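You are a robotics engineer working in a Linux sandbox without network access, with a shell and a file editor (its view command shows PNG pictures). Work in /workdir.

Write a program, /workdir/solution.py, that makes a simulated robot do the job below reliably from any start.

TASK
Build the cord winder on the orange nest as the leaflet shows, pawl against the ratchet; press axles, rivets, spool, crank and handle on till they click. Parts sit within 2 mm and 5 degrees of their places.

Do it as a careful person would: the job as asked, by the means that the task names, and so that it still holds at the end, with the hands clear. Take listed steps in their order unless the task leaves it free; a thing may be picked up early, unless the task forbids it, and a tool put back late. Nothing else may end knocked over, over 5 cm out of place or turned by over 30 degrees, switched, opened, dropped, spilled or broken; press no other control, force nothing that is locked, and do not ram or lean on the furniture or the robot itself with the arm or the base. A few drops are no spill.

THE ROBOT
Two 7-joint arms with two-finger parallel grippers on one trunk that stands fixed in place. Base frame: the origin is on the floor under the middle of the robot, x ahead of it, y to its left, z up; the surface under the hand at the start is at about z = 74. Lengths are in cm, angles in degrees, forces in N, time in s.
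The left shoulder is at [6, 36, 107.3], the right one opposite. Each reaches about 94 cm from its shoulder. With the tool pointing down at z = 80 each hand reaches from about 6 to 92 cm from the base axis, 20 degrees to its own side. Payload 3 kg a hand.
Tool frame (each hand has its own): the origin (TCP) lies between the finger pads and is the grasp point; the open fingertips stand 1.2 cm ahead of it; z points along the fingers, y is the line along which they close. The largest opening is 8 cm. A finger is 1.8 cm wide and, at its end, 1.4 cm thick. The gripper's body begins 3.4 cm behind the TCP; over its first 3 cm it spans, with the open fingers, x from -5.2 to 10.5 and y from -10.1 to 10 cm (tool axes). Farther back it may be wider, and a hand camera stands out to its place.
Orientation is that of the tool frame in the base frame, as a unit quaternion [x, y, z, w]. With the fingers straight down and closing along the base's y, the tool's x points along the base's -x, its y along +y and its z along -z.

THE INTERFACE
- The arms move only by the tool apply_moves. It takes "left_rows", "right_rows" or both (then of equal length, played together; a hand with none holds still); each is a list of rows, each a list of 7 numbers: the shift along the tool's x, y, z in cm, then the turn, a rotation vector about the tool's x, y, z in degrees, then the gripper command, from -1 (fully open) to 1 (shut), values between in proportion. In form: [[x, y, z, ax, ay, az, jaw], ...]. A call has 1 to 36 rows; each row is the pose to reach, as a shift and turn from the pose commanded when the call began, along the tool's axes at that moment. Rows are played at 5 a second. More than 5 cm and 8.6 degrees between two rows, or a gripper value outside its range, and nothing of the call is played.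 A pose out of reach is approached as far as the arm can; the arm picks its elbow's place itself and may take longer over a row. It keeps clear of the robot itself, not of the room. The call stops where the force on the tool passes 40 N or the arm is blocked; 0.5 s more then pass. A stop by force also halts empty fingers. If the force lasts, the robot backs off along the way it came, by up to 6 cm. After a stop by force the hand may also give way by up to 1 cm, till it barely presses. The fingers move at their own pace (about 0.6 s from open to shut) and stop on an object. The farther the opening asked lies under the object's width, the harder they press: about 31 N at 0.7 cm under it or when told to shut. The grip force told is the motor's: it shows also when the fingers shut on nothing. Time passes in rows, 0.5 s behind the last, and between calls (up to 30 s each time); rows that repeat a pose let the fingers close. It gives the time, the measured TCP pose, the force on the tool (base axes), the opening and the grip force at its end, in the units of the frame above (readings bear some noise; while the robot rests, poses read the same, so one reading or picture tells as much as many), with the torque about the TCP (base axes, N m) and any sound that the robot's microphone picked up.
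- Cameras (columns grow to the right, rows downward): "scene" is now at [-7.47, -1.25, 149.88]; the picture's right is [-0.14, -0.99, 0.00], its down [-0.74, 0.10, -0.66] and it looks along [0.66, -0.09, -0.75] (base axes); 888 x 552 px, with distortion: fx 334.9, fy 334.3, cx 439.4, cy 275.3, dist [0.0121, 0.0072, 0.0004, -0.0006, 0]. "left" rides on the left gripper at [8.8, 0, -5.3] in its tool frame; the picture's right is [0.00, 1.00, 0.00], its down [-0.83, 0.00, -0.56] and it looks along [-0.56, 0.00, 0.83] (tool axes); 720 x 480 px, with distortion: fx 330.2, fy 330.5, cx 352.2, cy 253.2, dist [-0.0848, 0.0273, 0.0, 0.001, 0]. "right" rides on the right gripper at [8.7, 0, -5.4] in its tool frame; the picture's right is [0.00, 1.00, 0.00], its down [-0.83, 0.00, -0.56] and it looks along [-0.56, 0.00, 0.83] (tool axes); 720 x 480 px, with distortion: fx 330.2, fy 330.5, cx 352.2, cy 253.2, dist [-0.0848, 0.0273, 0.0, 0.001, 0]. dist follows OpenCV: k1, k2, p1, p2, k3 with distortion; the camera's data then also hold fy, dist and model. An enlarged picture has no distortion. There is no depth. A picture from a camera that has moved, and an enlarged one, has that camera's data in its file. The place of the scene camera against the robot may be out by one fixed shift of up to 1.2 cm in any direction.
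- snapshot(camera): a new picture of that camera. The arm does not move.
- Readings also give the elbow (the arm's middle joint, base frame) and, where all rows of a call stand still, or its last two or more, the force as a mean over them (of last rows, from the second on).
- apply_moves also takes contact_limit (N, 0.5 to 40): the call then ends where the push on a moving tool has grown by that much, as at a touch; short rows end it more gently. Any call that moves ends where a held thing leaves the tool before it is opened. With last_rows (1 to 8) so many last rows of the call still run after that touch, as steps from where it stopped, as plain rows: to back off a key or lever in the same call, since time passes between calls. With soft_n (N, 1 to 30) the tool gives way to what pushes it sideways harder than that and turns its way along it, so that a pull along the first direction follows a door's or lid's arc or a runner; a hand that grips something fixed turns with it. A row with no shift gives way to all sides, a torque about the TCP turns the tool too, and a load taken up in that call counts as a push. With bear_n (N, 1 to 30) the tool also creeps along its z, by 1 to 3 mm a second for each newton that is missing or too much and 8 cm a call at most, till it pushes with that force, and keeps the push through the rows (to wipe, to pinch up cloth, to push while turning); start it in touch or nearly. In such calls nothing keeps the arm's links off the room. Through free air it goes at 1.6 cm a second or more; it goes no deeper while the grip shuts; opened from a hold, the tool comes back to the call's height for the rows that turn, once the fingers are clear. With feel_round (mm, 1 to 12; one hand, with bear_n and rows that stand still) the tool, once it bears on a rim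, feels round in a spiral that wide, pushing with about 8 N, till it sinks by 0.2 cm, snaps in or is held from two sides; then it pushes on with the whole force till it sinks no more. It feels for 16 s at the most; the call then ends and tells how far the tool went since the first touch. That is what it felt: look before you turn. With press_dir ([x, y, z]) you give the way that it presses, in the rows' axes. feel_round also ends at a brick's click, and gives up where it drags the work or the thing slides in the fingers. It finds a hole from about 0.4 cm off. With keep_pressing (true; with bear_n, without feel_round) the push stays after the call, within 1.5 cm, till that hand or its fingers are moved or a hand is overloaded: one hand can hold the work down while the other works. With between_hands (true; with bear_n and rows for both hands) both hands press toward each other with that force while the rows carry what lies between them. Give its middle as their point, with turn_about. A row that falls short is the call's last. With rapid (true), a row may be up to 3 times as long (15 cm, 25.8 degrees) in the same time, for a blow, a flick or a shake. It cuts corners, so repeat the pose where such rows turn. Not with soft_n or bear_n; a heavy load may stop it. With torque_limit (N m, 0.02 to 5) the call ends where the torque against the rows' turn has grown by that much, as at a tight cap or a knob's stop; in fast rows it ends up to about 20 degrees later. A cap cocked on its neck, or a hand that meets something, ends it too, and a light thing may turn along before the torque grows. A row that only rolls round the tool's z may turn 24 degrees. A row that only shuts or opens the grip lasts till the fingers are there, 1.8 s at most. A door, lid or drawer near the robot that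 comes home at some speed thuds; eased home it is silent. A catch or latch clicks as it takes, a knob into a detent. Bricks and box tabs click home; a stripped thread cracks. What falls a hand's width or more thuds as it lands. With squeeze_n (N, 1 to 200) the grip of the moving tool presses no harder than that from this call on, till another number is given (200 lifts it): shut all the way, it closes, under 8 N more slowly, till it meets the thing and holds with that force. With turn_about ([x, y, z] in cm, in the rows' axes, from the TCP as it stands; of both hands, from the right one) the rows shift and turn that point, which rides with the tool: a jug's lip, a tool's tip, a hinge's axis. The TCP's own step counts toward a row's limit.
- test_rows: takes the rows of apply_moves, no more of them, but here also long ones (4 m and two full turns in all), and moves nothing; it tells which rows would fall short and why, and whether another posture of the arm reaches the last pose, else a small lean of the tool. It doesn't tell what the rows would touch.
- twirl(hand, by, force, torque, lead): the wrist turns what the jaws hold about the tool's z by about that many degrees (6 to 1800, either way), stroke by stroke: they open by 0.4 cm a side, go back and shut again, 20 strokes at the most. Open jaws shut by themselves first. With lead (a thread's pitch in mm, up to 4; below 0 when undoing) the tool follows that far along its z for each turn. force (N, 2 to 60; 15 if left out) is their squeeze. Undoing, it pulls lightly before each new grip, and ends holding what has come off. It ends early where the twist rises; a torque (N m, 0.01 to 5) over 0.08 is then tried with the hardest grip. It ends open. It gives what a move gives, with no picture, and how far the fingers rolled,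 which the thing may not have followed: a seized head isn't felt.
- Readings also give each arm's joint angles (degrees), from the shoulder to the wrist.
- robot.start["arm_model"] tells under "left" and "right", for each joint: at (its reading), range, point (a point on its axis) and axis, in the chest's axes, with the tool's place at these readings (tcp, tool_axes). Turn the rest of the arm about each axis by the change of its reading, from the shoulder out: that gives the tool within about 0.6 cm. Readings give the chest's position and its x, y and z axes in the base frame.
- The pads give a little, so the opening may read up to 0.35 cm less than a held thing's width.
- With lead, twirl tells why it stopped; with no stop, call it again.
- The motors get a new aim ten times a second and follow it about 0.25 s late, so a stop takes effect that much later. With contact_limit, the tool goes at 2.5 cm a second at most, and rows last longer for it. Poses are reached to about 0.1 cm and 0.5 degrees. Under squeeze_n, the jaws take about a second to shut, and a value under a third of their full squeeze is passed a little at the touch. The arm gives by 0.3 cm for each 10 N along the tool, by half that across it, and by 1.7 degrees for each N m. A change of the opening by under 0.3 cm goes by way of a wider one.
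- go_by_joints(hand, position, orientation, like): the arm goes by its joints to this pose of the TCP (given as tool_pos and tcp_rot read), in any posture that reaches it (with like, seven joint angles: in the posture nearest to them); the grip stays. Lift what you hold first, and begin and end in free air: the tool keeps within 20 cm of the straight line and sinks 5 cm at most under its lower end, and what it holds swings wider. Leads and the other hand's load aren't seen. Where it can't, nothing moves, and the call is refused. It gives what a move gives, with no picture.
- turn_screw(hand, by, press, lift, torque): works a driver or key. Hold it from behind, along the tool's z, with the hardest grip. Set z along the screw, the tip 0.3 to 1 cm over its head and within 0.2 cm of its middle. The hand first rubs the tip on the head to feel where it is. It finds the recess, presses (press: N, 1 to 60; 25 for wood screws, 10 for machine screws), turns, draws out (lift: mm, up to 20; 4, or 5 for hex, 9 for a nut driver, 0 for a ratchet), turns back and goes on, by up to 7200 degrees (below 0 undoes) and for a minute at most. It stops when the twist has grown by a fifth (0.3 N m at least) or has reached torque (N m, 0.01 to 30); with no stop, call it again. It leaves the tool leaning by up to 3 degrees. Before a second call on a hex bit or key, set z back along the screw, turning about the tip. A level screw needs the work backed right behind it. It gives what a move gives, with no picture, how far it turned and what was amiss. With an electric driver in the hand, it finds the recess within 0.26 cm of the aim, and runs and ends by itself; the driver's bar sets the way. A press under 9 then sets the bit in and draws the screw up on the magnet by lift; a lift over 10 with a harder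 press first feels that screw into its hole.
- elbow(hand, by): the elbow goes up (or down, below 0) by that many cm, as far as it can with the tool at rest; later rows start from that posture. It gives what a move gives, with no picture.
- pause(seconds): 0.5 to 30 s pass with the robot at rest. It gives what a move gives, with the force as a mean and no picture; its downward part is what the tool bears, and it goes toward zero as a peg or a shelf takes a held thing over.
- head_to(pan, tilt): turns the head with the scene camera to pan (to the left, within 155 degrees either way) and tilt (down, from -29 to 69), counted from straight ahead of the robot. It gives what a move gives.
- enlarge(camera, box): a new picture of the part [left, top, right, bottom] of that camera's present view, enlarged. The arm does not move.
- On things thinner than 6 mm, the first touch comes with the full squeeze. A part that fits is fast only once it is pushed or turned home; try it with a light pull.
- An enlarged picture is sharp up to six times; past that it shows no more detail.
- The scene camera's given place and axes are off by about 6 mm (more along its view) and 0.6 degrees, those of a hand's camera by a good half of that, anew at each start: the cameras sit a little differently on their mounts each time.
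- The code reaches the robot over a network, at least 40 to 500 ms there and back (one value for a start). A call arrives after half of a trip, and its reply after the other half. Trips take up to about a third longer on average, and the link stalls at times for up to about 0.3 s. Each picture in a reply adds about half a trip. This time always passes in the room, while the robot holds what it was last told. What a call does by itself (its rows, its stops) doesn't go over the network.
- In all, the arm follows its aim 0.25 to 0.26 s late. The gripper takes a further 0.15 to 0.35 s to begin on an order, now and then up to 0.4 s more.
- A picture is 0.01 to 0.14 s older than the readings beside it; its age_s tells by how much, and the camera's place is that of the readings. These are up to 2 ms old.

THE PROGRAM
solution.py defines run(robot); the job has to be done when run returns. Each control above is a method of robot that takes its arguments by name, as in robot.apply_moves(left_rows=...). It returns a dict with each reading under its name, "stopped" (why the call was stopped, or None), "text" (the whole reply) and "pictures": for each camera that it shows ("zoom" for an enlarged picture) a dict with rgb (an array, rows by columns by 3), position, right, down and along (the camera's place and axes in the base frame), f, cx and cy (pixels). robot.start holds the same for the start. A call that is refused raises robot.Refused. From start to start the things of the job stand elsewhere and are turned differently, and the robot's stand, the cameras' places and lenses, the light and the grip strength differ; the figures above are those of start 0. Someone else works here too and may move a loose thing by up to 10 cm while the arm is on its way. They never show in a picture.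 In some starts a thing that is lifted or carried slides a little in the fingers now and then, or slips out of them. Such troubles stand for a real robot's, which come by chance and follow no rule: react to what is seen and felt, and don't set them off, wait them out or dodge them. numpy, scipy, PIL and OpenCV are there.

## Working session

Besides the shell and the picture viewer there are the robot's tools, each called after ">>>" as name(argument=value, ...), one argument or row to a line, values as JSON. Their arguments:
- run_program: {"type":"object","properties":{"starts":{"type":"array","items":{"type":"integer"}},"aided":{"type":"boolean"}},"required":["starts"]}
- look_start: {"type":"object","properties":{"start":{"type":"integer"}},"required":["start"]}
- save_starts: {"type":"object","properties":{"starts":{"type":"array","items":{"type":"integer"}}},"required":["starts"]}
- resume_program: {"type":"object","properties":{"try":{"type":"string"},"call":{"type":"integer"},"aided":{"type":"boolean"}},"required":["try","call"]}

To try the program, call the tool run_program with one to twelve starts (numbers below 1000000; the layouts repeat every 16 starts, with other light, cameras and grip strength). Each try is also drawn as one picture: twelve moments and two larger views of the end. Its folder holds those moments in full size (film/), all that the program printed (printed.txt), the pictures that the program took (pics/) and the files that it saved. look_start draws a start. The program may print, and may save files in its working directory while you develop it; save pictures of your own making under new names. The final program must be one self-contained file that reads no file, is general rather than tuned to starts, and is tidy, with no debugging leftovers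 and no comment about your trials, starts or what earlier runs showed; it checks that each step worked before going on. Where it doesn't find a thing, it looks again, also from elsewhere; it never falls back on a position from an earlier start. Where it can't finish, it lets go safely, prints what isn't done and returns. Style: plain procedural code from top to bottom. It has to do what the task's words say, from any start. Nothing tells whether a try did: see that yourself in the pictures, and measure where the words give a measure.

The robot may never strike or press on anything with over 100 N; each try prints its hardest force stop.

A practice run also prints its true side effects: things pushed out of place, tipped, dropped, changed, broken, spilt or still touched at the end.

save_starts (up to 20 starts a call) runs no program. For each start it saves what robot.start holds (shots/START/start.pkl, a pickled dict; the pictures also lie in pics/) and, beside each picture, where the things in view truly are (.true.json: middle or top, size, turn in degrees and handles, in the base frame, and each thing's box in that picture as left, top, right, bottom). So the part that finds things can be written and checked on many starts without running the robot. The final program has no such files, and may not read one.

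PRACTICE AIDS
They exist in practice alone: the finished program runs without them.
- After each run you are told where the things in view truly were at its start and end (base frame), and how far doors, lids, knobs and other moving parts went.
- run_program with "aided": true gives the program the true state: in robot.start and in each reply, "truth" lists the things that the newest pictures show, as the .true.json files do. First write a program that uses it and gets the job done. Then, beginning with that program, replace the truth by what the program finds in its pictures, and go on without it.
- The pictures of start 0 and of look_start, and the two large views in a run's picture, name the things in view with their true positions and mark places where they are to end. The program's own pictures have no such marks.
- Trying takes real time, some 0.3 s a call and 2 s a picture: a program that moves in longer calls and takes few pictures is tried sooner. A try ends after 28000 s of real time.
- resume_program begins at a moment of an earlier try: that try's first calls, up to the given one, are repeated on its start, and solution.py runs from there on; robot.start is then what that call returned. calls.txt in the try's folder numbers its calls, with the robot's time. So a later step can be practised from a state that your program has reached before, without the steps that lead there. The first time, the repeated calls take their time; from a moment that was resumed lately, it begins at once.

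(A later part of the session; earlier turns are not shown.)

```bash
cd /workdir && cat dev.py; for f in t.py t2.py t3.py t4.py e.py e2.py; do echo "== $f"; head -40 $f; done; cat src/20_calib.py | head -120
```

```text
import pickle,glob,os,json,time
import core
from core import *
np.set_printoptions(suppress=True,linewidth=170,precision=3)
def rundir(n,s=None):
    return sorted(glob.glob(f'/workdir/runs/{int(n):03d}_start'+('*' if s is None else str(s))))[0]
def load(n,s=None,name='W'):
    d=rundir(n,s)
    V,cam=pickle.load(open(d+'/views.pkl','rb'))
    W.clear()
    if os.path.exists(f'{d}/{name}.pkl'): W.update(pickle.load(open(f'{d}/{name}.pkl','rb')))
    W['camera']=cam
    fs=sorted(glob.glob(d+'/pics/*zoom.png'),key=lambda f:int(os.path.basename(f).split('_')[0]))[-len(V):]
    for v,f in zip(V,fs):
        v['file']=f; correct(v)
        if 'hands' not in v and 'opening' in v:
            if 'tool' not in v: v['tool']=v['given']@inverse(LENS); v['tool'][:3,3]=v['tcp']
            v['hands']=[(v['tool'],v['opening'])]
    for c in cam.values(): c.setdefault('white',np.ones(3))
    W.setdefault('parts',[])
    return Lazy(V)
class Lazy(list):
    def __getitem__(s,i):
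        r=list.__getitem__(s,i)
        for v in (r if isinstance(r,list) else [r]):
            if 'rgb' not in v: v['rgb']=cv2.imread(v['file'])[...,::-1].copy()
        return r
def truth(s):
    th={}
    for c in ['scene','left','right']:
        for t in json.load(open(f'/workdir/shots/{s%16}/pics/000_{c}.true.json'))['things']: th[(t['name'],tuple(t['centre']))]=t
    return list(th.values())
def show(ims,nc=3,w=480,name='a'):
    ims=[cv2.resize(np.ascontiguousarray(i),(w,int(i.shape[0]*w/i.shape[1])),interpolation=cv2.INTER_AREA if i.shape[1]>w else cv2.INTER_CUBIC) for i in ims]
    ims=[np.dstack([i]*3) if i.ndim==2 else i for i in ims]
    h=max(i.shape[0] for i in ims); ims=[np.pad(i,((0,h-i.shape[0]),(0,0),(0,0))) for i in ims]
    while len(ims)%nc: ims.append(ims[0]*0)
    cv2.imwrite(f'/workdir/pics/{name}.png',np.vstack([np.hstack(ims[i:i+nc]) for i in range(0,len(ims),nc)])[...,::-1])
def survey_data(s):
    s%=16
    V=load(11 if s in (0,1,2,3,5,6,7) else 12,s)
    return V[W['n0']:]
def gridview(v,fr,half,cell=0.008,gain=1.0,gamma=0.7,step=0.5):
    rgb,seen,pts=top_view(v,fr,half,cell)
    im=(255*np.clip(rgb/255.*gain,0,1)**gamma).astype(np.uint8)[::-1].copy()
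    H,Wd=im.shape[:2]; ov=im.copy()
    for x in np.arange(-20,20,step):
        c=int(round((x+half[0])/cell)); r=H-1-int(round((x+half[1])/cell))
        cv2.line(ov,(c,0),(c,H),(0,255,255),1); cv2.line(ov,(0,r),(Wd,r),(0,255,255),1)
    im=cv2.addWeighted(im,0.65,ov,0.35,0)
    for x in np.arange(-20,20,step):
        c=int(round((x+half[0])/cell)); r=H-1-int(round((x+half[1])/cell))
        if abs(x/step/2-round(x/step/2))<0.01:
            cv2.putText(im,'%g'%x,(c+2,H-5),0,0.5,(255,255,0),1); cv2.putText(im,'%g'%x,(2,r-2),0,0.5,(255,255,0),1)
    return im
def facing(v,p):
    d=unit(np.r_[(p-v['T'][:3,3])[:2],0]); fr=shift(p); fr[:3,:3]=np.c_[np.cross(d,UP),UP,-d]; return fr
def overlay(v,kind,pose,pieces=None,size=240):
    k=size/v['rgb'].shape[1]
    im=cv2.resize(np.ascontiguousarray((255*(v['rgb']/255.)**0.75).astype(np.uint8)),None,fx=k,fy=k,interpolation=cv2.INTER_CUBIC)
    lk=cv2.resize(np.dstack([np.uint8(127+127*v['like'])]*3),None,fx=k,fy=k,interpolation=cv2.INTER_NEAREST)
    if pose is not None:
        _,px,_,_=outline(v,pieces or SHAPE[kind],pose,400)
        for p in (px+0.5)*k-0.5:
            for a in (im,lk): cv2.circle(a,(int(p[0]*16),int(p[1]*16)),8,(255,0,255),-1,shift=4)
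    return im,lk
def survey_state(s):
    V=survey_data(s); W.update(pickle.load(open(f'pics/W{s}.pkl','rb')))
    return V
def state(n,name):
    """Loads a recorded measurement: returns part, views, pose."""
    d=rundir(n); f=sorted(glob.glob(f'{d}/{name}*.pkl'))[0]
    V=load(n); w,i,a,b,pose=pickle.load(open(f,'rb')); W.clear(); W.update(w); map_ground()
    return W['parts'][i],V[a:b],pose
def ckpt(run,name):
    W.clear(); W.update(pickle.load(open(f'/workdir/runs/{run}/{name}.pkl','rb'))); map_ground()
def rstate(run,name):
    n,s=run.split('_start'); f=sorted(glob.glob(f'/workdir/runs/{run}/{name}*.pkl'))[0]
    V=load(n,s); w,i,a,b,pose=pickle.load(open(f,'rb')); W.clear(); W.update(w); map_ground()
    return W['parts'][i],V[a:b],pose
== t.py
from mc import *
s,k,p,desc=scenario(57); print(desc)
_go=C.go
def go(hand,T,room=None):
    try: _go(hand,T,room)
    except Trouble:
        room=relief(); here=W['aim'][hand]; print(hand,here.round(1),T.round(1),posture(hand,here,3),posture(hand,T,3))
        print('head',headroom(apply(T,bulk(hand)),room[1.5]),headroom(apply(here,bulk(hand)),room[1.5]),'gap',gap_between(apply(T,bulk(hand)),apply(tool(OTHER[hand]),bulk(OTHER[hand]))))
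        raise
C.go=go
try: install(*STEPS[k])
except SystemExit: pass
print(' '.join(OUT))
== t2.py
from dev import *
import sys
core.log=lambda *a:print(*a) if a[0]=='swung' else None
for kind in sys.argv[1:]:
  for f in sorted(glob.glob(f'runs/026_*/o*_hand_{kind}.pkl')):
    run,name=f.split('/')[1:]
    part,views,old=rstate(run,name[:4]+'_hand')
    pose,score=pose_in_hand(part,views)
    T=views[0]['hands'][0][0]; tk=T@inverse(part['grip']); m=MIDDLE[kind]
    print(run,kind,round(score,2),np.round(T[:3,:3].T@(apply(pose,m)-apply(tk,m)),3),np.round(T[:3,:3].T@rotation_of(pose@inverse(tk)),1),'bottom',np.round(T[:3,:3].T@(pose-tk)[:3,3],2))
== t3.py
from dev import *
import sys
core.log=lambda *a:None
for run in sys.argv[1:]:
  fs=sorted(glob.glob(f'runs/{run}/o*_seat_*.pkl'))
  for f in fs:
    part,views,old=rstate(run,f.split('/')[-1][:4]+'_seat')
    for v,b in zip(views,W.get('before',[])): mark_change(v,b)
    k=sum('seat' in p for p in W['parts'])
    out=[]
    for j in (k,k+1):
        if j>=len(STEPS): continue
        kind,at=STEPS[j]; seat=W['case']@shift(at)
        if j==k: p=part; start=nominal(p,seat)
        else:
            part['pose']=start; part['seat']=np.eye(4)
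            p=next(q for q in W['parts'] if q['kind']==kind and 'seat' not in q); start=seat
        fine=fine_patches(p,apply(start,MIDDLE[kind]),views)
        pose=fit_teeth(kind,fit(kind,start,fine,(0.3,0.2)+FINE,LEVEL,True),fine,LEVEL)
        out.append('%-6s %s %.2f %.2f'%(kind,np.round((inverse(seat)@pose)[:3,3],2),agreement(kind,pose,fine),crispness(kind,pose,fine,TOOTHED.get(kind))))
    print(' | EMPTY '.join(out))
== t4.py
from dev import *
import sys
core.log=lambda *a:None
for f in sorted(sum((glob.glob(f'runs/{r}/o*_near_*.pkl') for r in sys.argv[1:]),[])):
    kind=f.split('_')[-1][:-4]
    run,name=f.split('/')[1:]
    part,views,old=rstate(run,name[:4]+'_near')
    pose,score=measure(part,views); d=inverse(old)@pose
    dm=np.linalg.norm(apply(old,MIDDLE[kind])-apply(pose,MIDDLE[kind])); da=angle_between(old[:3,2],pose[:3,2])
    if dm>0.08 or da>3 or kind=='cover' or score<0.55: print(run,name[:4],kind,round(score,2),round(dm,2),round(da),round(tilt_of(old)),round(tilt_of(pose)),flush=True)
== e.py
from sub import sub
sub('70','''    angle = heading(offset) * (part["kind"] not in ("case", "cover"))
''','''    print(f"Fitted the {part['kind']}, {10 * np.linalg.norm(offset[:3, 3]):.1f} mm from its place.")
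    angle = heading(offset) * (part["kind"] not in ("case", "cover"))
''')
sub('70','''            troubles.append(trouble)
''','''            print(f"While fitting the {kind}: {trouble}.")
            troubles.append(trouble)
''')
== e2.py
import re,glob,numpy as np
for f in sorted(glob.glob('runs/032_start*/log.txt')):
    L=open(f).read().split('\n'); out=[]; cur=None
    for l in L:
        if 'seating rivet' in l: cur=[]
        if cur is not None and 'bear_n' in l:
            F=eval(re.search(r' F (\[.*?\])',l).group(1)); cur.append('%+.0f,%+.0f'%(F[0],F[1]))
        if 'MOUNTED rivet' in l: out.append('/'.join(cur)); cur=None
    cr=[re.search(r'\] (-?[\d.]+) agree',l).group(1) for l in L if 'SITS crank' in l]
    print(f[5:-8],' | '.join(out),'   crank',cr)


# ---------------------------------------------------------------- the nest and the cameras' mounts

def orange(rgb):
    hue, saturation, value = cv2.split(cv2.cvtColor(rgb, cv2.COLOR_RGB2HSV))
    return (hue >= 4) & (hue <= 16) & (saturation > 90) & (value > 70)


def nest_in(view):
    """The rough frame of the nest in a picture, x along it to the right, or None."""
    frame = shift(62, 0, W["table"] + PLATE)
    rgb, seen, points = top_view(view, frame, (32, 45), 0.2)
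    mask = cv2.morphologyEx((orange(rgb) & seen).astype(np.uint8), cv2.MORPH_OPEN, np.ones((5, 5)))
    mask = cv2.morphologyEx(mask, cv2.MORPH_CLOSE, np.ones((7, 7)))
    best = None
    for contour in cv2.findContours(mask, cv2.RETR_EXTERNAL, cv2.CHAIN_APPROX_SIMPLE)[0]:
        middle, size, angle = cv2.minAreaRect(contour)
        if size[0] < size[1]:
            size, angle = size[::-1], angle + 90
        misfit = abs(size[0] * 0.2 - 20) + abs(size[1] * 0.2 - 9.8) + 5 * (1 - cv2.contourArea(contour) * 0.04 / 196)
        if misfit < 5 and (best is None or misfit < best[0]):
            best = misfit, frame @ shift(points[0, 0] + [middle[0] * 0.2, middle[1] * 0.2, 0]) \
                @ spin(wrap(angle + 90, 180) - 90)


def find_nest():
    """The rough frame of the nest, from the head or, failing that, from the hands."""
    for hand in SIDE:
        park(hand)
    nest = nest_in(shoot("scene"))
    for hand, y in (("right", -10), ("left", 10), ("right", -30), ("left", 30)):
        if nest is None:
            nest = nest_in(look(hand, tool_frame([52, y, W["table"] + 32])))
            park(hand)
    if nest is None:
        raise Trouble("the orange nest is not to be seen")
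    return nest


def screw_in(view, point, reach):
    """The pixel of the middle of the nest's screw near a point, or None."""
    cell = 0.025
    rgb, seen, points = top_view(view, shift(point), (reach + 0.5, reach + 0.5), cell)
    radius = np.hypot(*np.meshgrid(np.arange(-20, 21) * cell, np.arange(-20, 21) * cell))
    washer = np.clip((0.3 - radius) / 0.04 + 0.5, 0, 1) - 0.8 * np.clip((0.11 - radius) / 0.04 + 0.5, 0, 1)
    match = cv2.matchTemplate(rgb[..., 2].astype(np.float32), washer.astype(np.float32), cv2.TM_CCOEFF_NORMED)
    _, score, _, (x, y) = cv2.minMaxLoc(match[1:-1, 1:-1])
    near = match[y:y + 3, x:x + 3]
    if score < 0.75 or near.max() > score or not seen[y:y + 42, x:x + 42].all():
        return None
    fine = [(a - c) / (2 * (a - 2 * b + c)) * cell for a, b, c in (near[1], near[:, 1])]
    return project(view, point + points[y + 21, x + 21] + [*fine, 0])


def calibrate(nest):
    """Looks at the nest's screws from many sides, and so finds the nest and the cameras' true mounts."""
    views, guesses = [], [nest]
    for hand in SIDE:
        own = []
        for yaw, pitch, aside, over in ((0, 20, 0, 6), (-50, 8, 0, 6), (0, -12, 0, 6), (0, 0, 10, 18), (0, 0, -10, 0),
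                                        (50, 0, 0, 6), (100, 12, 0, 6), (160, 25, 0, 6), (180, 0, 10, 20)):
            for lean in (pitch, pitch + 8, pitch - 8, pitch + 16, pitch - 16):
                T = viewpoint(nest[:3, 3] + [0, aside * SIDE[hand], 0], 29, -yaw * SIDE[hand], lean, over)
                if reachable(hand, T, 2):
                    own.append(look(hand, T, nest[:3, 3], 12))
                    guesses += [guess for guess in [nest_in(own[-1])] if guess is not None]
                    nest = shift(np.median([guess[:3, 3] for guess in guesses], 0)) \
                        @ spin(np.median([heading(guess) for guess in guesses]))
                    break
        park(hand)
        terms = np.vstack([np.c_[np.eye(3), view["given"][:3, :3]] for view in own] + [np.eye(3, 6) * 0.05])
        gaps = np.r_[np.ravel([view["tcp"] - view["given"][:3, 3] for view in own]), np.zeros(3)]
        found = np.linalg.lstsq(terms, gaps, rcond=None)[0]
        lens = LENS.copy()
        lens[:3, 3] = -LENS[:3, :3] @ found[3:]
        W["camera"][hand].update(shift=found[:3], lens=lens)
        views += own
    return fit_mounts(nest, views)


def fit_mounts(nest, views):
    """Fits the nest's frame and the cameras' mounts to the screws in the pictures."""
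    def take(values):
        for hand, own in zip(SIDE, values[:12].reshape(2, 6)):
            W["camera"][hand]["error"] = shift(own[:3]) @ turn(own[3:])
        return shift(values[12:15]) @ nest @ spin(values[15])

    def misses(values):
        screws = apply(take(values), SCREWS)
        gaps = [(project(correct(view), screws[k]) - pixel) * 30 / view["f"] for view, k, pixel in sightings]
        return np.r_[np.ravel(gaps) / 0.012, values[:12] / 0.5, values[14] / 0.5]

    values = np.zeros(16)
    for reach, slack in ((2.0, 20), (0.4, 2)):
        screws = apply(take(values), SCREWS)
        sightings = [(view, k, screw_in(correct(view), screws[k], reach)) for view in views for k in range(4)]
        sightings = [sighting for sighting in sightings if sighting[2] is not None]
        if any(sum(view["camera"] == hand for view, _, _ in sightings) < 8 for hand in SIDE):
            raise Trouble("the nest's screws are not to be seen")
        for scale in (slack, 2):
            values = least_squares(misses, values, loss="soft_l1", f_scale=scale).x
        log("calib", len(sightings), "rms mm", np.round(np.sqrt(np.mean(misses(values)[:-13] ** 2)) * 0.12, 3), np.round(values, 3))  #DBG
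    return take(values)
```

```bash
cd /workdir && cat src/30_see.py | sed -n 1,200p; grep -n "^def " src/35_fit.py src/37_inspect.py src/10_base.py
```

```text
# ---------------------------------------------------------------- telling parts from the bench

UNKNOWN, TABLE, TRAY, TRAY_SIDE, ORANGE, BUILT = range(6)


def ramp(value, middle, width):
    return np.clip((value - middle) / width, -1, 1)


def paint(image, view, pieces, frame, value, grow=0):
    """Fills the outlines of convex pieces in an image."""
    into_camera = inverse(view["T"]) @ frame
    for piece in pieces:
        local = apply(into_camera, piece)
        if local[:, 2].max() > 0.5:
            pixels = local[:, :2] / np.maximum(local[:, 2:], 0.5) * view["f"] + view["centre"]
            hull = cv2.convexHull(np.round(np.clip(pixels, -3e4, 3e4) * 16).astype(np.int32))
            cv2.fillConvexPoly(image, hull, value, shift=4)
            if grow:
                cv2.polylines(image, [hull], True, value, 2 * grow + 1, shift=4)
    return image


def patch(view, point, radius, size):
    """A picture turned toward a point and cut down to its surroundings."""
    T = view["T"].copy()
    T[:3, :3] = swing(T[:3, 2], point - T[:3, 3])[:3, :3] @ T[:3, :3]
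    cell = 2 * radius / size
    out = dict(view, T=T, f=np.linalg.norm(point - T[:3, 3]) / cell, centre=np.full(2, (size - 1) / 2), cell=cell)
    pixels = project(view, T[:3, 3] + rays(out, np.stack(np.meshgrid(np.arange(size), np.arange(size)), -1)))
    scale = out["f"] / view["f"]
    rgb = view["rgb"] if scale > 0.6 else cv2.GaussianBlur(view["rgb"], (0, 0), 0.4 / scale)
    out.update(rgb=sample(rgb, pixels), seen=in_picture(view, pixels), grain=max(1.0, scale))
    if "change" in view:
        out["change"] = sample(view["change"], pixels)
    return out


def backdrop(view, colour=None, but=None):
    """What each pixel would show without the parts sought, which are hidden, and which show parts of a colour."""
    nest, shape = W["nest"], view["rgb"].shape[:2]
    grow = int(round(view.get("grain", 1) + 0.03 / view.get("cell", 0.1)))
    labels = np.zeros(shape, np.uint8)
    front = -27
    paint(labels, view, [block((x, x + 10.6), (y, y + (34 - front) / 6), [-PLATE])
                         for x in np.arange(-53, 50, 10.5) for y in np.linspace(front, 34, 7)[:-1]], nest, TABLE)
    paint(labels, view, W.get("leaflet", []) + [block((-70, -44), (22, 40), (-PLATE, 0))], nest, UNKNOWN, grow)
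    plates = [(NEST, ORANGE, ORANGE)] + [(tray, TRAY_SIDE, TRAY) for tray in TRAYS]
    for plate, side, top in sorted(plates, key=lambda p: -np.linalg.norm(apply(nest, p[0].mean(0)) - view["T"][:3, 3])):
        paint(labels, view, [plate], nest, TRAY_SIDE if top == TRAY else UNKNOWN, grow)
        inset = plate - np.sign(plate - plate.mean(0)) * np.array([1, 1, 0]) * (0.12 + grow * view.get("cell", 0.1))
        paint(labels, view, [inset[inset[:, 2] == 0] if top == TRAY else inset], nest, top)
    paint(labels, view, PINS + MARKS, nest, UNKNOWN, grow)
    hidden = np.uint8(~view["seen"]) if "seen" in view else np.zeros(shape, np.uint8)
    paint(hidden, view, OTHER_KIT + W.get("leaflet", []), nest, 1, grow)
    for (frame, opening), body in zip(view["hands"], ([], BODY)):
        paint(hidden, view, fingers(FINGER[0], opening), frame, 1, grow - 1)
        roots = [side for piece in FINGER[1:] for side in fingers(piece, opening)]
        paint(hidden, view, roots + body, frame, 1, grow + 2)
    alike = np.zeros(shape, np.uint8)
    for part in sorted(W["parts"], key=lambda part: "seat" in part):
        if part is not but and part["pose"] is not None:
            pieces = TOOTHED.get(part["kind"], SHAPE[part["kind"]])
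            paint(labels, view, pieces, part["pose"], BUILT if "seat" in part else UNKNOWN, grow + 1)
            if COLOUR[part["kind"]] == colour:
                paint(alike, view, pieces, part["pose"], 1, grow + 1)
    return labels, hidden > 0, alike > 0


def local_mean(values, weights, view, radius):
    """The weighted mean of the values within about that many cm of each pixel."""
    step = max(1, int(radius / view.get("cell", 0.1) / 4))
    small = [cv2.resize(np.float32(a), None, fx=1 / step, fy=1 / step, interpolation=cv2.INTER_AREA)
             for a in (values * weights, weights)]
    top, bottom = (cv2.GaussianBlur(a, (0, 0), 4) + 0.01 * a.mean() for a in small)
    return cv2.resize(top / (bottom + 1e-9), values.shape[::-1])


def likeness(view, colour, but=None):
    """Adds to a picture how much each pixel speaks for a part of a colour (1) or against it (-1)."""
    labels, hidden, alike = backdrop(view, colour, but)
    white = np.float32(W["camera"][view["camera"]]["white"])
    red, green, blue = cv2.split(cv2.GaussianBlur(view["rgb"], (0, 0), 0.6) * white)
    bright = np.maximum(np.maximum(red, green), blue)
    norm = bright + 10
    teal, warm, lemon = ((green + blue) / 2 - red) / norm, (red - green) / norm, (green - blue) / norm
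    maps = {"blue": np.minimum(ramp(0.45 * np.minimum(warm, 0) - lemon, 0.13, 0.05), ramp(bright, 35, 15)),
            "green": np.minimum(ramp(lemon, 0.12, 0.06), ramp(-warm, 0.14, 0.06)),
            "yellow": np.minimum(ramp(lemon - 0.45 * np.maximum(warm, 0), 0.16, 0.08), ramp(warm, -0.1, 0.05)),
            "red": np.minimum(ramp(warm, 0.27, 0.1), ramp(0.2 * warm - lemon, 0.0, 0.04))}
    coloured = np.max(list(maps.values()), 0)
    bare = (labels == TABLE) & ~hidden & (coloured < 0) & (teal > 0.06)
    usual = local_mean(teal, bare, view, 2.5)
    usual = local_mean(teal, bare & (teal > 0.8 * usual), view, 2.0) + 1e-3
    grey = (labels == TRAY) & ~hidden & (coloured < 0)
    shade = local_mean(bright, grey, view, 2.5)
    shade = bright / (local_mean(bright, grey & (abs(bright - shade) < 0.25 * shade), view, 2.0) + 1)
    dark = ramp(-bright / (local_mean(bright, bare, view, 2.0) + 1), -0.4, 0.12)
    plain = np.select([labels == TABLE, labels == TRAY, labels == ORANGE],
                      [np.maximum(ramp(-teal / usual, -0.55, 0.25), dark),
                       np.maximum(ramp(-shade, -0.67, 0.2), ramp(shade, 1.3, 0.1)),
                       ramp(-warm, -0.16, 0.08)], np.minimum(ramp(-np.maximum(teal, warm), -0.2, 0.1), 0))
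    ray = rays(view, np.stack(np.meshgrid(*map(np.arange, labels.shape[::-1])), -1))
    slant = np.hypot(ray[..., 0], ray[..., 1]) / abs(ray[..., 2])
    maps["plain"] = np.where((coloured > 0) | ((labels == TRAY) & (slant < 0.25) & (plain < 0)), 0, plain)
    maps["steel"] = np.where(bare, np.maximum(maps["plain"], 0.6 * ramp(-teal / usual, -0.8, 0.12)), maps["plain"])
    maps["spool"] = np.maximum(maps["red"],
                               np.where(labels == TRAY, np.maximum(ramp(shade, 1.15, 0.2), -0.2), maps["plain"]))
    maps["yellow"] = np.where(labels == ORANGE, np.maximum(maps["yellow"], ramp(lemon, 0.26, 0.08) * 0.5),
                              maps["yellow"])
    wide = local_mean(teal, bare & (teal > 0.95 * local_mean(teal, bare, view, 6)), view, 5) + 1e-3
    maps["clear"] = np.where((labels == TABLE) & (coloured < 0) & (slant > 0.4), ramp(-teal / wide, -0.76, 0.15), 0)
    like, change = maps[colour], view.get("change", 0) * (labels == BUILT)
    if colour in ("blue", "green", "yellow", "red"):
        like = np.where(alike, np.minimum(like, change), like)
    elif "change" in view:
        like = np.where(labels == BUILT, change, like)
    view.update(like=np.float32(like * ~hidden), free=np.float32(~hidden),
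                open=~hidden & (labels != TRAY) & (labels != ORANGE))


def mark_change(view, before):
    """Adds to a picture how much each pixel differs from an earlier picture taken at the same place."""
    height, width = view["rgb"].shape[:2]
    pixels = np.stack(np.meshgrid(np.arange(width), np.arange(height)), -1)
    earlier = sample(before["rgb"], project(before, on_plane(view, pixels, W["nest"][2, 3] + 2)))
    now, then = (np.log(cv2.GaussianBlur(np.float32(rgb), (0, 0), 0.8) + 20) for rgb in (view["rgb"], earlier))
    then += np.median((now - then)[::4, ::4], (0, 1))
    near = np.ones((5, 5), np.uint8)
    gaps = now - np.clip(now, cv2.erode(then, near), cv2.dilate(then, near))
    view["change"] = np.float32(ramp(abs(gaps).max(-1), 0.22, 0.12))


def set_white(views):
    """Takes the trays as grey for each hand's camera."""
    for hand in SIDE:
        greys = np.vstack([view["rgb"][(backdrop(view)[0] == TRAY) & (view["rgb"].max(-1) < 250)][::20]
                           for view in views if view["camera"] == hand])
        grey = np.median(greys / (greys.mean(1, keepdims=True) + 1), 0)
        W["camera"][hand]["white"] = grey.mean() / grey


def find_leaflet(views):
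    """The leaflet as a sloping board, in the frame of the nest."""
    frame, votes, counts = W["nest"] @ shift(0, 25, -PLATE), 0, 0
    for view in views:
        rgb, seen, points = top_view(view, frame, (36, 8), 0.2)
        red, green, blue = cv2.split(rgb * np.float32(W["camera"][view["camera"]]["white"]))
        seen &= project(view, apply(frame, points))[..., 1] < 330
        votes, counts = votes + seen * ((green + blue) / 2 - red < 0.1 * (blue + 10)), counts + seen
    evidence = np.where(counts > 0, np.where(votes > 0.9 * counts, 1.0, -1.0), 0)
    x, y = points[0, :, 0], points[:, 0, 1]
    best = (-1e9,)
    for slope in np.arange(-0.2, 0.201, 0.01):
        for foot in np.arange(-5, 4, 0.1):
            behind = y[:, None] - foot - slope * x
            paper, table = (behind > 0) & (behind < 2), (behind < 0) & (behind > -1)
            sums = np.convolve((evidence * paper - evidence * table).sum(0), np.ones(210), "valid")
            best = max(best, (sums.max(), slope, foot, x[sums.argmax()] + 21))
    _, slope, foot, middle = best
    board = shift(middle, 25 + foot + slope * middle, -PLATE) @ spin(np.degrees(np.arctan(slope)))
    leaning = board @ turn([-LEAFLET_LEAN, 0, 0])
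    W["board"] = W["nest"] @ leaning
    W["leaflet"] = [apply(leaning, block((x, x + 11), (-0.2, 1), (0, 9))) for x in (-22, -11, 0, 11)] \
        + [apply(board, block((x, x + 11), (-0.6, 12), [0])) for x in (-22, -11, 0, 11)]
src/35_fit.py:18:def concealed(view, points):
src/35_fit.py:25:def outline(view, pieces, pose, count):
src/35_fit.py:50:def edge_offsets(view, pixels, normals, reach, sharp):
src/35_fit.py:69:def fit(kind, pose, views, reaches, freedom=np.eye(6), sharp=False, pieces=None):
src/35_fit.py:96:def agreement(kind, pose, views, pieces=None):
src/35_fit.py:110:def crispness(kind, pose, views, pieces=None):
src/35_fit.py:125:def merit(kind, pose, views):
src/35_fit.py:131:def patches(kind, point, views, cell, slack=1.2, but=None):
src/35_fit.py:143:def attitudes(kind):
src/35_fit.py:152:def level_under(point):
src/35_fit.py:159:def implausibility(kind, pose):
src/35_fit.py:170:def settled(kind, pose):
src/35_fit.py:179:def search(kind, point, views, tries=2, guess=None):
src/35_fit.py:195:def likeliest(kind, poses, views):
src/37_inspect.py:5:def sight_lines(point, radius, eye):
src/37_inspect.py:12:def plan_views(hand, point, size, room, floor=7):
src/37_inspect.py:39:def nearer_hand(point):
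src/37_inspect.py:43:def take_views(hand, stations, point, radius):
src/37_inspect.py:57:def close_views(part):
src/37_inspect.py:64:def nest_views():
src/37_inspect.py:76:def rings_seen(views, pose, rings, upward=1):
src/37_inspect.py:89:def right_way_round(kind, pose, views):
src/37_inspect.py:107:def squared(pose):
src/37_inspect.py:113:def fit_teeth(kind, pose, views, freedom):
src/37_inspect.py:123:def pinion_phase(pose, views):
src/37_inspect.py:137:def fine_patches(part, point, views):
src/37_inspect.py:141:def measure(part, views, hanging):
src/10_base.py:33:def unit(v):
src/10_base.py:37:def turn(vector):
src/10_base.py:44:def shift(*vector):
src/10_base.py:50:def spin(degrees):
src/10_base.py:54:def inverse(T):
src/10_base.py:61:def apply(T, points):
src/10_base.py:66:def rotation_of(T):
src/10_base.py:70:def angle_between(a, b):
src/10_base.py:74:def swing(a, b):
src/10_base.py:82:def heading(T):
src/10_base.py:86:def wrap(angle, period=360.0):
src/10_base.py:90:def blend(A, B, share):
src/10_base.py:104:def tool_frame(position, yaw=0.0, pitch=0.0):
src/10_base.py:109:def tool(hand):
src/10_base.py:116:def arm_frames(hand, joints):
src/10_base.py:132:def bearings(hand, T):
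src/10_base.py:140:def posture(hand, T, margin=8.0):
src/10_base.py:160:def reach_left(hand, T):
src/10_base.py:167:def reachable(hand, T, spare=0.6):
src/10_base.py:171:def held(hand):
src/10_base.py:175:def width_of(hand):
src/10_base.py:179:def take_note(reply):
src/10_base.py:193:def play(hand, poses, jaws=None, **options):
src/10_base.py:214:def line(A, B, step):
src/10_base.py:220:def move(hand, *stations, step=4.5, **options):
src/10_base.py:228:def halfway(hand, start, end):
src/10_base.py:237:def route(hand, start, end, depth=2):
src/10_base.py:245:def joints_of(hand):
src/10_base.py:249:def take_posture(hand, joints, T, depth=3):
src/10_base.py:268:def travel(hand, T):
src/10_base.py:278:def wait():
src/10_base.py:283:def park(hand, by=travel):
src/10_base.py:292:def project(view, points):
src/10_base.py:298:def rays(view, pixels):
src/10_base.py:304:def on_plane(view, pixels, z):
src/10_base.py:310:def sample(image, pixels, border=cv2.BORDER_REPLICATE):
src/10_base.py:320:def in_picture(view, pixels, margin=0):
src/10_base.py:325:def correct(view):
src/10_base.py:332:def shoot(camera, point=None, radius=None):
src/10_base.py:358:def viewpoint(point, distance, yaw, pitch=0.0, off_axis=0.0):
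src/10_base.py:365:def look(hand, T, point=None, radius=None):
src/10_base.py:372:def top_view(view, frame, half, cell):
src/10_base.py:380:def begin(robot):
```

```bash
cd /workdir && sed -n 1,260p src/35_fit.py
```

```text
# ---------------------------------------------------------------- fitting shapes to pictures

FLAT = np.eye(6)[[0, 1, 5]]
LEVEL = np.eye(6)[[0, 1, 2, 5]]
FINE = (0.15, 0.1, 0.07, 0.05)

# The ways in which a part may lie other than upright: how far it is tipped, and which of its sides is then down.
LYING = {"case": [], "cover": [], "crank": [(25, -90), (90, -9), (90, -171), (162, 90)],
         "pawl": [(90, 35), (90, -157), (170, 118)]}
LYING.update({kind: [(tilt, 0) for tilt in tilts] for kind, tilts in {
    "axle": (65, 95, 180), "rivet": (55, 90, 180), "blue": (30, 65, 117, 180), "yellow": (30, 70, 108, 180),
    "green": (30, 65, 180), "spacer": (35, 90), "spool": (35, 90, 180), "handle": (35, 90, 180)}.items()})
SIGHT_STEPS = 0.15 * np.arange(1, 13)[:, None] ** 1.4


def concealed(view, points):
    """Which points lie behind known things, as a camera sees them."""
    sight = view["T"][:3, 3] - points
    lines = points[:, None] + (sight / np.linalg.norm(sight, axis=1)[:, None])[:, None] * SIGHT_STEPS
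    return (view["heights"][cells(lines)] > np.maximum(lines[..., 2], W["table"]) + 0.1).any(1)


def outline(view, pieces, pose, count):
    """Points on the visible outline of a shape, with their pixels and outward normals, and the shape's mask."""
    into_camera = inverse(view["T"]) @ pose
    mask, starts, ends = np.zeros(view["rgb"].shape[:2], np.uint8), [], []
    for piece in pieces:
        local = apply(into_camera, piece)
        pixels = local[:, :2] / local[:, 2:] * view["f"] + view["centre"]
        order = cv2.convexHull(np.float32(pixels), returnPoints=False)[:, 0]
        cv2.fillConvexPoly(mask, np.int32(np.round(pixels[order] * 16)), 1, shift=4)
        starts.append(local[order])
        ends.append(local[np.r_[order[1:], order[0]]])
    starts, ends = np.vstack(starts), np.vstack(ends)
    runs = ends[:, :2] / ends[:, 2:] - starts[:, :2] / starts[:, 2:]
    lengths = np.linalg.norm(runs, axis=1) + 1e-12
    along = np.interp((np.arange(count) + 0.5) / count * lengths.sum(), np.r_[0, np.cumsum(lengths)],
                      np.arange(len(runs) + 1))
    edge = along.astype(int)
    local = starts[edge] + (ends - starts)[edge] * (along - edge)[:, None]
    normals = runs[edge, ::-1] * [1, -1] / lengths[edge, None]
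    pixels = local[:, :2] / local[:, 2:] * view["f"] + view["centre"]
    points = apply(view["T"], local)
    keep_these = (sample(mask, pixels + 2 * normals) == 0) & in_picture(view, pixels, 2) & ~concealed(view, points)
    return points[keep_these], pixels[keep_these], normals[keep_these], mask


def edge_offsets(view, pixels, normals, reach, sharp):
    """How far out from each outline point the picture shows the part's edge, in pixels, and how clearly."""
    span, width = int(np.ceil(reach / view["cell"])), max(2, int(round(min(reach, 0.22) / view["cell"])))
    lines = pixels[:, None] + normals[:, None] * (np.arange(-span - width, span + width) + 0.5)[:, None]
    sums = np.pad(np.cumsum(sample(view["like"], lines, cv2.BORDER_CONSTANT), 1), ((0, 0), (1, 0))) / width
    inner, outer = sums[:, width:-width] - sums[:, :-2 * width], sums[:, 2 * width:] - sums[:, width:-width]
    response = np.sqrt(np.clip(inner + 0.05, 0, 1) * np.clip(0.05 - outer, 0, 1)) - 0.05
    if sharp:
        colours = sample(view["smooth"], lines)
        steps = np.linalg.norm(np.diff(colours, axis=1), axis=2)[:, width - 1:2 * span + width] * view["grain"]
        free = sample(view["free"], lines[:, width - 1:2 * span + width], cv2.BORDER_CONSTANT) > 0.99
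        response = (0.6 * np.maximum(response, 0) + 0.4 + 0.1 * (inner - outer)) * steps / (steps + 0.4) * free
    offsets = np.arange(-span, span + 1)
    response = np.maximum(response, 0) * np.exp(-0.5 * (offsets / span) ** 2)
    best = np.clip(response.argmax(1), 1, 2 * span - 1)
    before, peak, after = (response[np.arange(len(best)), best + k] for k in (-1, 0, 1))
    return offsets[best] + np.clip((before - after) / (2 * (before - 2 * peak + after) - 1e-9), -1, 1), peak


def fit(kind, pose, views, reaches, freedom=np.eye(6), sharp=False, pieces=None):
    """Moves a pose till the shape's outline lies on the part's edges; freedom spans the shifts and turns allowed."""
    pieces = pieces or SHAPE[kind]
    for reach in reaches:
        pivot, slopes, gaps, weights = apply(pose, MIDDLE[kind]), [], [], []
        for view in views:
            points, pixels, normals, _ = outline(view, pieces, pose, 100 + 25 * int(SIZE[kind]) + 12 * len(pieces))
            if len(points):
                offsets, clear = edge_offsets(view, pixels, normals, reach, sharp)
                depth = (points - view["T"][:3, 3]) @ view["T"][:3, 2]
                forward = -(normals * (pixels - view["centre"])).sum(1) / view["f"]
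                outward = np.c_[normals, forward] @ view["T"][:3, :3].T
                slopes.append(np.c_[outward, np.cross(points - pivot, outward) / SIZE[kind]] @ freedom.T)
                gaps.append(offsets * depth / view["f"])
                weights.append(clear)
        if not slopes:
            break
        slopes, gaps, weights = np.vstack(slopes), np.concatenate(gaps), np.concatenate(weights)
        step = np.zeros(len(freedom))
        for _ in range(3):
            trust = weights / (1 + ((gaps - slopes @ step) / (0.3 * reach)) ** 2)
            step = np.linalg.solve((slopes.T * trust) @ slopes + 0.3 * np.eye(len(step)), (slopes.T * trust) @ gaps)
        step = step @ freedom
        pose = shift(pivot + step[:3]) @ turn(np.degrees(step[3:] / SIZE[kind])) @ shift(-pivot) @ pose
    return pose


def agreement(kind, pose, views, pieces=None):
    """How well a shape at a pose covers what looks like the part, and nothing else (0 to 1)."""
    body = apply(pose, SKIN[kind][::1 + len(SKIN[kind]) // 300])
    hits = misses = 1e-9
    for view in views:
        mask = paint(np.zeros(view["like"].shape, np.uint8), view, pieces or SHAPE[kind], pose, 1)
        near = cv2.dilate(mask, np.ones((2 * int(0.7 / view["cell"]) + 1,) * 2, np.uint8)) > mask
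        inside = view["like"][mask > 0]
        against = np.maximum(-inside, 0).sum() - len(inside) * concealed(view, body).mean()
        hits += np.maximum(inside, 0).sum() * view["cell"] ** 2
        misses += (max(against, 0) + np.maximum(view["like"][near], 0).sum() + 0.05 * len(inside)) * view["cell"] ** 2
    return hits / (hits + misses)


def crispness(kind, pose, views, pieces=None):
    """How much of a shape's outline lies on sharp edges in the pictures (0 to 1)."""
    total, count = 0, 1e-9
    for view in views:
        _, pixels, normals, _ = outline(view, pieces or SHAPE[kind], pose, 400 if pieces else 200)
        if len(pixels):
            lines = pixels[:, None] + normals[:, None] * np.arange(-4.5, 5)[:, None] * max(1, 0.02 / view["cell"])
            steps = np.linalg.norm(np.diff(sample(view["smooth"], lines), axis=1), axis=2)
            steps = np.maximum(steps[:, 3:6].max(1) - 0.7 * np.minimum(steps[:, 0], steps[:, -1]), 0)
            free = sample(view["free"], lines, cv2.BORDER_CONSTANT).min(1) > 0.99
            rarity = free / ((normals @ normals.T) ** 8).sum(1)
            total, count = total + rarity @ (steps ** 2 / (steps ** 2 + 0.15 ** 2)), count + rarity.sum()
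    return total / count


def merit(kind, pose, views):
    """How good a reading of the pictures a pose is (up to 1)."""
    unlikely = max(implausibility(kind, pose) - 0.1, 0)
    return (agreement(kind, pose, views) + crispness(kind, pose, views)) / 2 - 0.3 * unlikely


def patches(kind, point, views, cell, slack=1.2, but=None):
    """The surroundings of a point in some pictures, prepared for the fit of a part."""
    radius = SIZE[kind] + slack + 0.6
    out = [patch(view, point, radius, int(2 * radius / cell)) for view in views]
    heights = relief(but, [0.1], "cover")[0.1]
    for view in out:
        likeness(view, COLOUR[kind], but)
        view["heights"] = heights
        view["smooth"] = cv2.GaussianBlur(np.sqrt(np.float32(view["rgb"])), (0, 0), 0.8 * view["grain"])
    return out


def attitudes(kind):
    """For each way in which a part may lie, the upright one first, its turns about the vertical."""
    ways = []
    for tilt, side in [(0, 0)] + LYING[kind]:
        step = 10 if SIZE[kind] > 5 else 360 if kind in ROUND and tilt % 180 == 0 else 30
        ways.append([spin(angle) @ turn([0, tilt, 0]) @ spin(-side) for angle in range(0, 360, step)])
    return ways


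def level_under(point):
    """The height of the table or the plate under a point."""
    x, y, _ = apply(inverse(W["nest"]), point)
    tops = [p[-1, 2] for p in (NEST, *TRAYS, OTHER_KIT[0]) if p[0, 0] < x < p[-1, 0] and p[0, 1] < y < p[-1, 1]]
    return W["nest"][2, 3] + max(tops, default=-PLATE)


def implausibility(kind, pose):
    """How far a pose sinks into the bench or floats over it, in cm."""
    points = apply(inverse(W["nest"]) @ pose, SKIN[kind])
    gaps = points[:, 2] + PLATE
    for piece in (NEST, *TRAYS, OTHER_KIT[0], *PINS):
        inset = np.array([0.1, 0.1, 0]) * (len(piece) > 8)
        outside = np.maximum(piece.min(0) + inset - points, points - piece.max(0) + inset)
        gaps = np.minimum(gaps, outside.max(1))
    return max(-gaps.min(), min(gaps.min(), 0.5))


def settled(kind, pose):
    """The nearest pose in which a part rests on a level surface, on a face that lies under its middle."""
    middle, corners = apply(pose, MIDDLE[kind]), np.vstack(SHAPE[kind])
    faces = ConvexHull(apply(pose, corners) - middle).equations
    face = faces[np.argmin(faces[:, 3] / np.minimum(faces[:, 2], -1e-6))]
    pose = shift(middle) @ swing(face[:3], -UP) @ shift(-middle) @ pose
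    return shift(0, 0, level_under(middle) - apply(pose, corners)[:, 2].min()) @ pose


def search(kind, point, views, tries=2, guess=None):
    """The likely poses of a part near a point: one that stands upright, and the best for each way to lie."""
    def best(poses):
        return max(poses, key=lambda pose: merit(kind, pose, views))

    ways = [sorted((shift(point) @ attitude @ shift(-MIDDLE[kind]) for attitude in way),
                   key=lambda pose: -agreement(kind, pose, views))
            for way in attitudes(kind)]
    standing = best([fit(kind, fit(kind, settled(kind, pose), views, (0.8, 0.5), FLAT), views, (0.3, 0.2), FLAT, True)
                     for pose in ways[0][:3 * tries]])
    poses = [standing] + [best([fit(kind, pose, views, (0.7, 0.4), LEVEL) for pose in way[:tries]])
                          for way in ways[0 if "change" in views[0] else 1:]]
    return [standing] + [fit(kind, fit(kind, pose, views, (0.5, 0.3)), views, (0.3, 0.2, 0.15), sharp=True)
                         for pose in poses + [guess] * (guess is not None)]


def likeliest(kind, poses, views):
    """The merit and the pose of the best of some poses, of which the first stands upright."""
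    merits = [merit(kind, pose, views) + 0.05 * (k == 0) for k, pose in enumerate(poses)]
    log("merits", kind, [(round(tilt_of(pose)), round(float(m), 2)) for pose, m in zip(poses, merits)])  #DBG
    return max(merits), poses[np.argmax(merits)]
```

```bash
cd /workdir && sed -n 286,400p src/10_base.py; sed -n 55,76p src/37_inspect.py; sed -n 135,141p src/37_inspect.py; grep -n "^SCREWS\|^BOSSES\|^POSTS\|^CRANK_PIN" src/*.py; cat build.py
```

```text
    if np.linalg.norm(W["aim"][hand][:3, 3] - home[:3, 3]) > 2:
        by(hand, home)


# ---------------------------------------------------------------- cameras

def project(view, points):
    """The pixels at which a picture shows points."""
    local = apply(inverse(view["T"]), points)
    return local[..., :2] / np.maximum(local[..., 2:], 0.1) * view["f"] + view["centre"]


def rays(view, pixels):
    """The directions in which pixels look."""
    flat = (np.asarray(pixels, float) - view["centre"]) / view["f"]
    return np.concatenate([flat, np.ones_like(flat[..., :1])], -1) @ view["T"][:3, :3].T


def on_plane(view, pixels, z):
    """The points at a height that pixels show."""
    ray = rays(view, pixels)
    return view["T"][:3, 3] + ray * (z - view["T"][2, 3]) / ray[..., 2:]


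def sample(image, pixels, border=cv2.BORDER_REPLICATE):
    """The image at the given pixels, for an array of pixels of any shape."""
    pixels = np.asarray(pixels, np.float32)
    flat = pixels.reshape(-1, 2)
    padded = np.zeros((len(flat) // 1024 + 1) * 1024 * 2, np.float32)
    padded[:flat.size] = flat.ravel()
    out = cv2.remap(image, padded.reshape(-1, 1024, 2), None, cv2.INTER_LINEAR, borderMode=border)
    return out.reshape(-1, *image.shape[2:])[:len(flat)].reshape(*pixels.shape[:-1], *image.shape[2:])


def in_picture(view, pixels, margin=0):
    height, width = view["rgb"].shape[:2]
    return ((pixels >= margin) & (pixels <= np.array([width - 1, height - 1]) - margin)).all(-1)


def correct(view):
    """Puts the calibration of its camera into a picture's pose."""
    camera = W["camera"][view["camera"]]
    view["T"] = shift(camera["shift"]) @ view["given"] @ camera["error"]
    return view


def shoot(camera, point=None, radius=None):
    """An undistorted picture of the whole view, or of the surroundings of a point."""
    picture = W["camera"][camera]
    height, width = picture["size"]
    box = [0, 0, width, height]
    if point is not None:
        lens = tool(camera) @ W["camera"][camera]["lens"] @ W["camera"][camera]["error"]
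        local = apply(inverse(lens), point)
        flat = local[:2] / local[2]
        middle = flat * (1 + picture["bend"] * (flat @ flat)) * picture["f"] + picture["centre"]
        half = np.clip(radius * picture["f"] * np.linalg.norm(local) / local[2] ** 2, height / 12, height / 2)
        half = half * np.array([width / height, 1])
        middle = np.clip(middle, half, [width, height] - half)
        box = [int(round(v)) for v in (*(middle - half), *(middle + half))]
    zoom = W["robot"].enlarge(camera=camera, box=box)["pictures"]["zoom"]
    given = shift(zoom["position"])
    given[:3, :3] = Rotation.from_matrix(np.c_[zoom["right"], zoom["down"], zoom["along"]]).as_matrix()
    view = {"camera": camera, "given": given, "rgb": zoom["rgb"], "f": zoom["f"],
            "centre": np.array([zoom["cx"], zoom["cy"]])}
    if camera in SIDE:
        view["tcp"] = tool(camera)[:3, 3]
        view["hands"] = [(tool(hand), width_of(hand)) for hand in (camera, OTHER[camera])]
    keep(view)  #DBG
    return correct(view)


def viewpoint(point, distance, yaw, pitch=0.0, off_axis=0.0):
    """The tool pose whose camera sees a point from that distance, so many degrees over the picture's middle."""
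    T = tool_frame([0, 0, 0], yaw, pitch)
    seen = distance * np.array([0, -np.sin(np.radians(off_axis)), np.cos(np.radians(off_axis))])
    return shift(point - apply(T @ LENS, seen)) @ T


def look(hand, T, point=None, radius=None):
    """Takes a picture from a tool pose."""
    travel(hand, T)
    wait()
    return shoot(hand, point, radius)


def top_view(view, frame, half, cell):
    """The picture as it falls on the x-y plane of a frame, rows along y and columns along x."""
    xs, ys = (np.arange(-h, h + cell / 2, cell) for h in half)
    points = np.stack([*np.meshgrid(xs, ys), np.zeros((len(ys), len(xs)))], -1)
    pixels = project(view, apply(frame, points))
    return sample(view["rgb"], pixels), in_picture(view, pixels), points


def begin(robot):
    """Notes how the robot stands at the start."""
    cv2.setNumThreads(1)
    W.clear()
    W.update(robot=robot, reply=robot.start, table=74.0, parts=[], clicks=0, searches=0)
    W.update(chest=np.array(robot.start["chest position"]), arm=robot.start["arm_model"])
    W["shoulder"] = {hand: W["chest"] + W["arm"][hand]["point"][0] for hand in SIDE}
    W["aim"] = {hand: tool(hand) for hand in SIDE}
    W["opening"] = {hand: 8.0 for hand in SIDE}
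    W["camera"] = {name: {"shift": np.zeros(3), "lens": LENS, "error": np.eye(4), "size": picture["rgb"].shape[:2],
                          "f": picture["f"], "centre": [picture["cx"], picture["cy"]], "bend": picture["dist"][0],
                          "white": np.ones(3)}
                   for name, picture in robot.start["pictures"].items()}
    W["robot"] = Counted(robot)  #DBG


def close_views(part):
    """Pictures of a loose part from three sides."""
    point, size = middle_of(part), SIZE[part["kind"]]
    hand = nearer_hand(point)
    return take_views(hand, plan_views(hand, point, size, relief(part)), point, size + 1.8)


def nest_views():
    """Pictures of the nest, always from the same places, that show what has changed since the last finished step."""
    point = apply(W["nest"], [0, 0, 2.5])
    hand = nearer_hand(point)
    if "stations" not in W:
        W["stations"] = plan_views(hand, point, 6, relief(), 12)
    views = take_views(hand, W["stations"], point, 10)
    for view, before in zip(views, W.get("before", [])):
        mark_change(view, before)
    return views


def rings_seen(views, pose, rings, upward=1):


def fine_patches(part, point, views):
    return patches(part["kind"], point, views, 0.012 + 0.003 * SIZE[part["kind"]], 0.2, part)


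def measure(part, views, hanging):
src/10_base.py:21:SCREWS = np.array([[x, y, 0.1] for x in (-9.2, 9.2) for y in (-4.0, 4.0)])
src/15_shapes.py:53:BOSSES = [(-4.4, 0), (-1.23, 0), (1.81, 0), (4.6, -0.8)]
src/15_shapes.py:54:POSTS = [(-7, 1.9), (7, 1.9), (-7, -1.9), (7, -1.9)]
src/15_shapes.py:56:CRANK_PIN = (0, -2.9)
import sys,glob,re
# build.py [main.py] -> dev solution.py + core.py ; build.py final -> clean solution.py
src=''.join(open(f).read() for f in sorted(glob.glob('/workdir/src/*.py')))
open('/workdir/core.py','w').write(src+open('/workdir/dbg.py').read())
if len(sys.argv)>1 and sys.argv[1]=='final':
    open('/workdir/solution.py','w').write(''.join(l for l in src.splitlines(True) if '#DBG' not in l))
elif len(sys.argv)>1 and sys.argv[1]=='core':
    pass
else:
    open('/workdir/solution.py','w').write(src+open('/workdir/dbg.py').read()+('\n\n'+open(sys.argv[1]).read() if len(sys.argv)>1 else ''))
```

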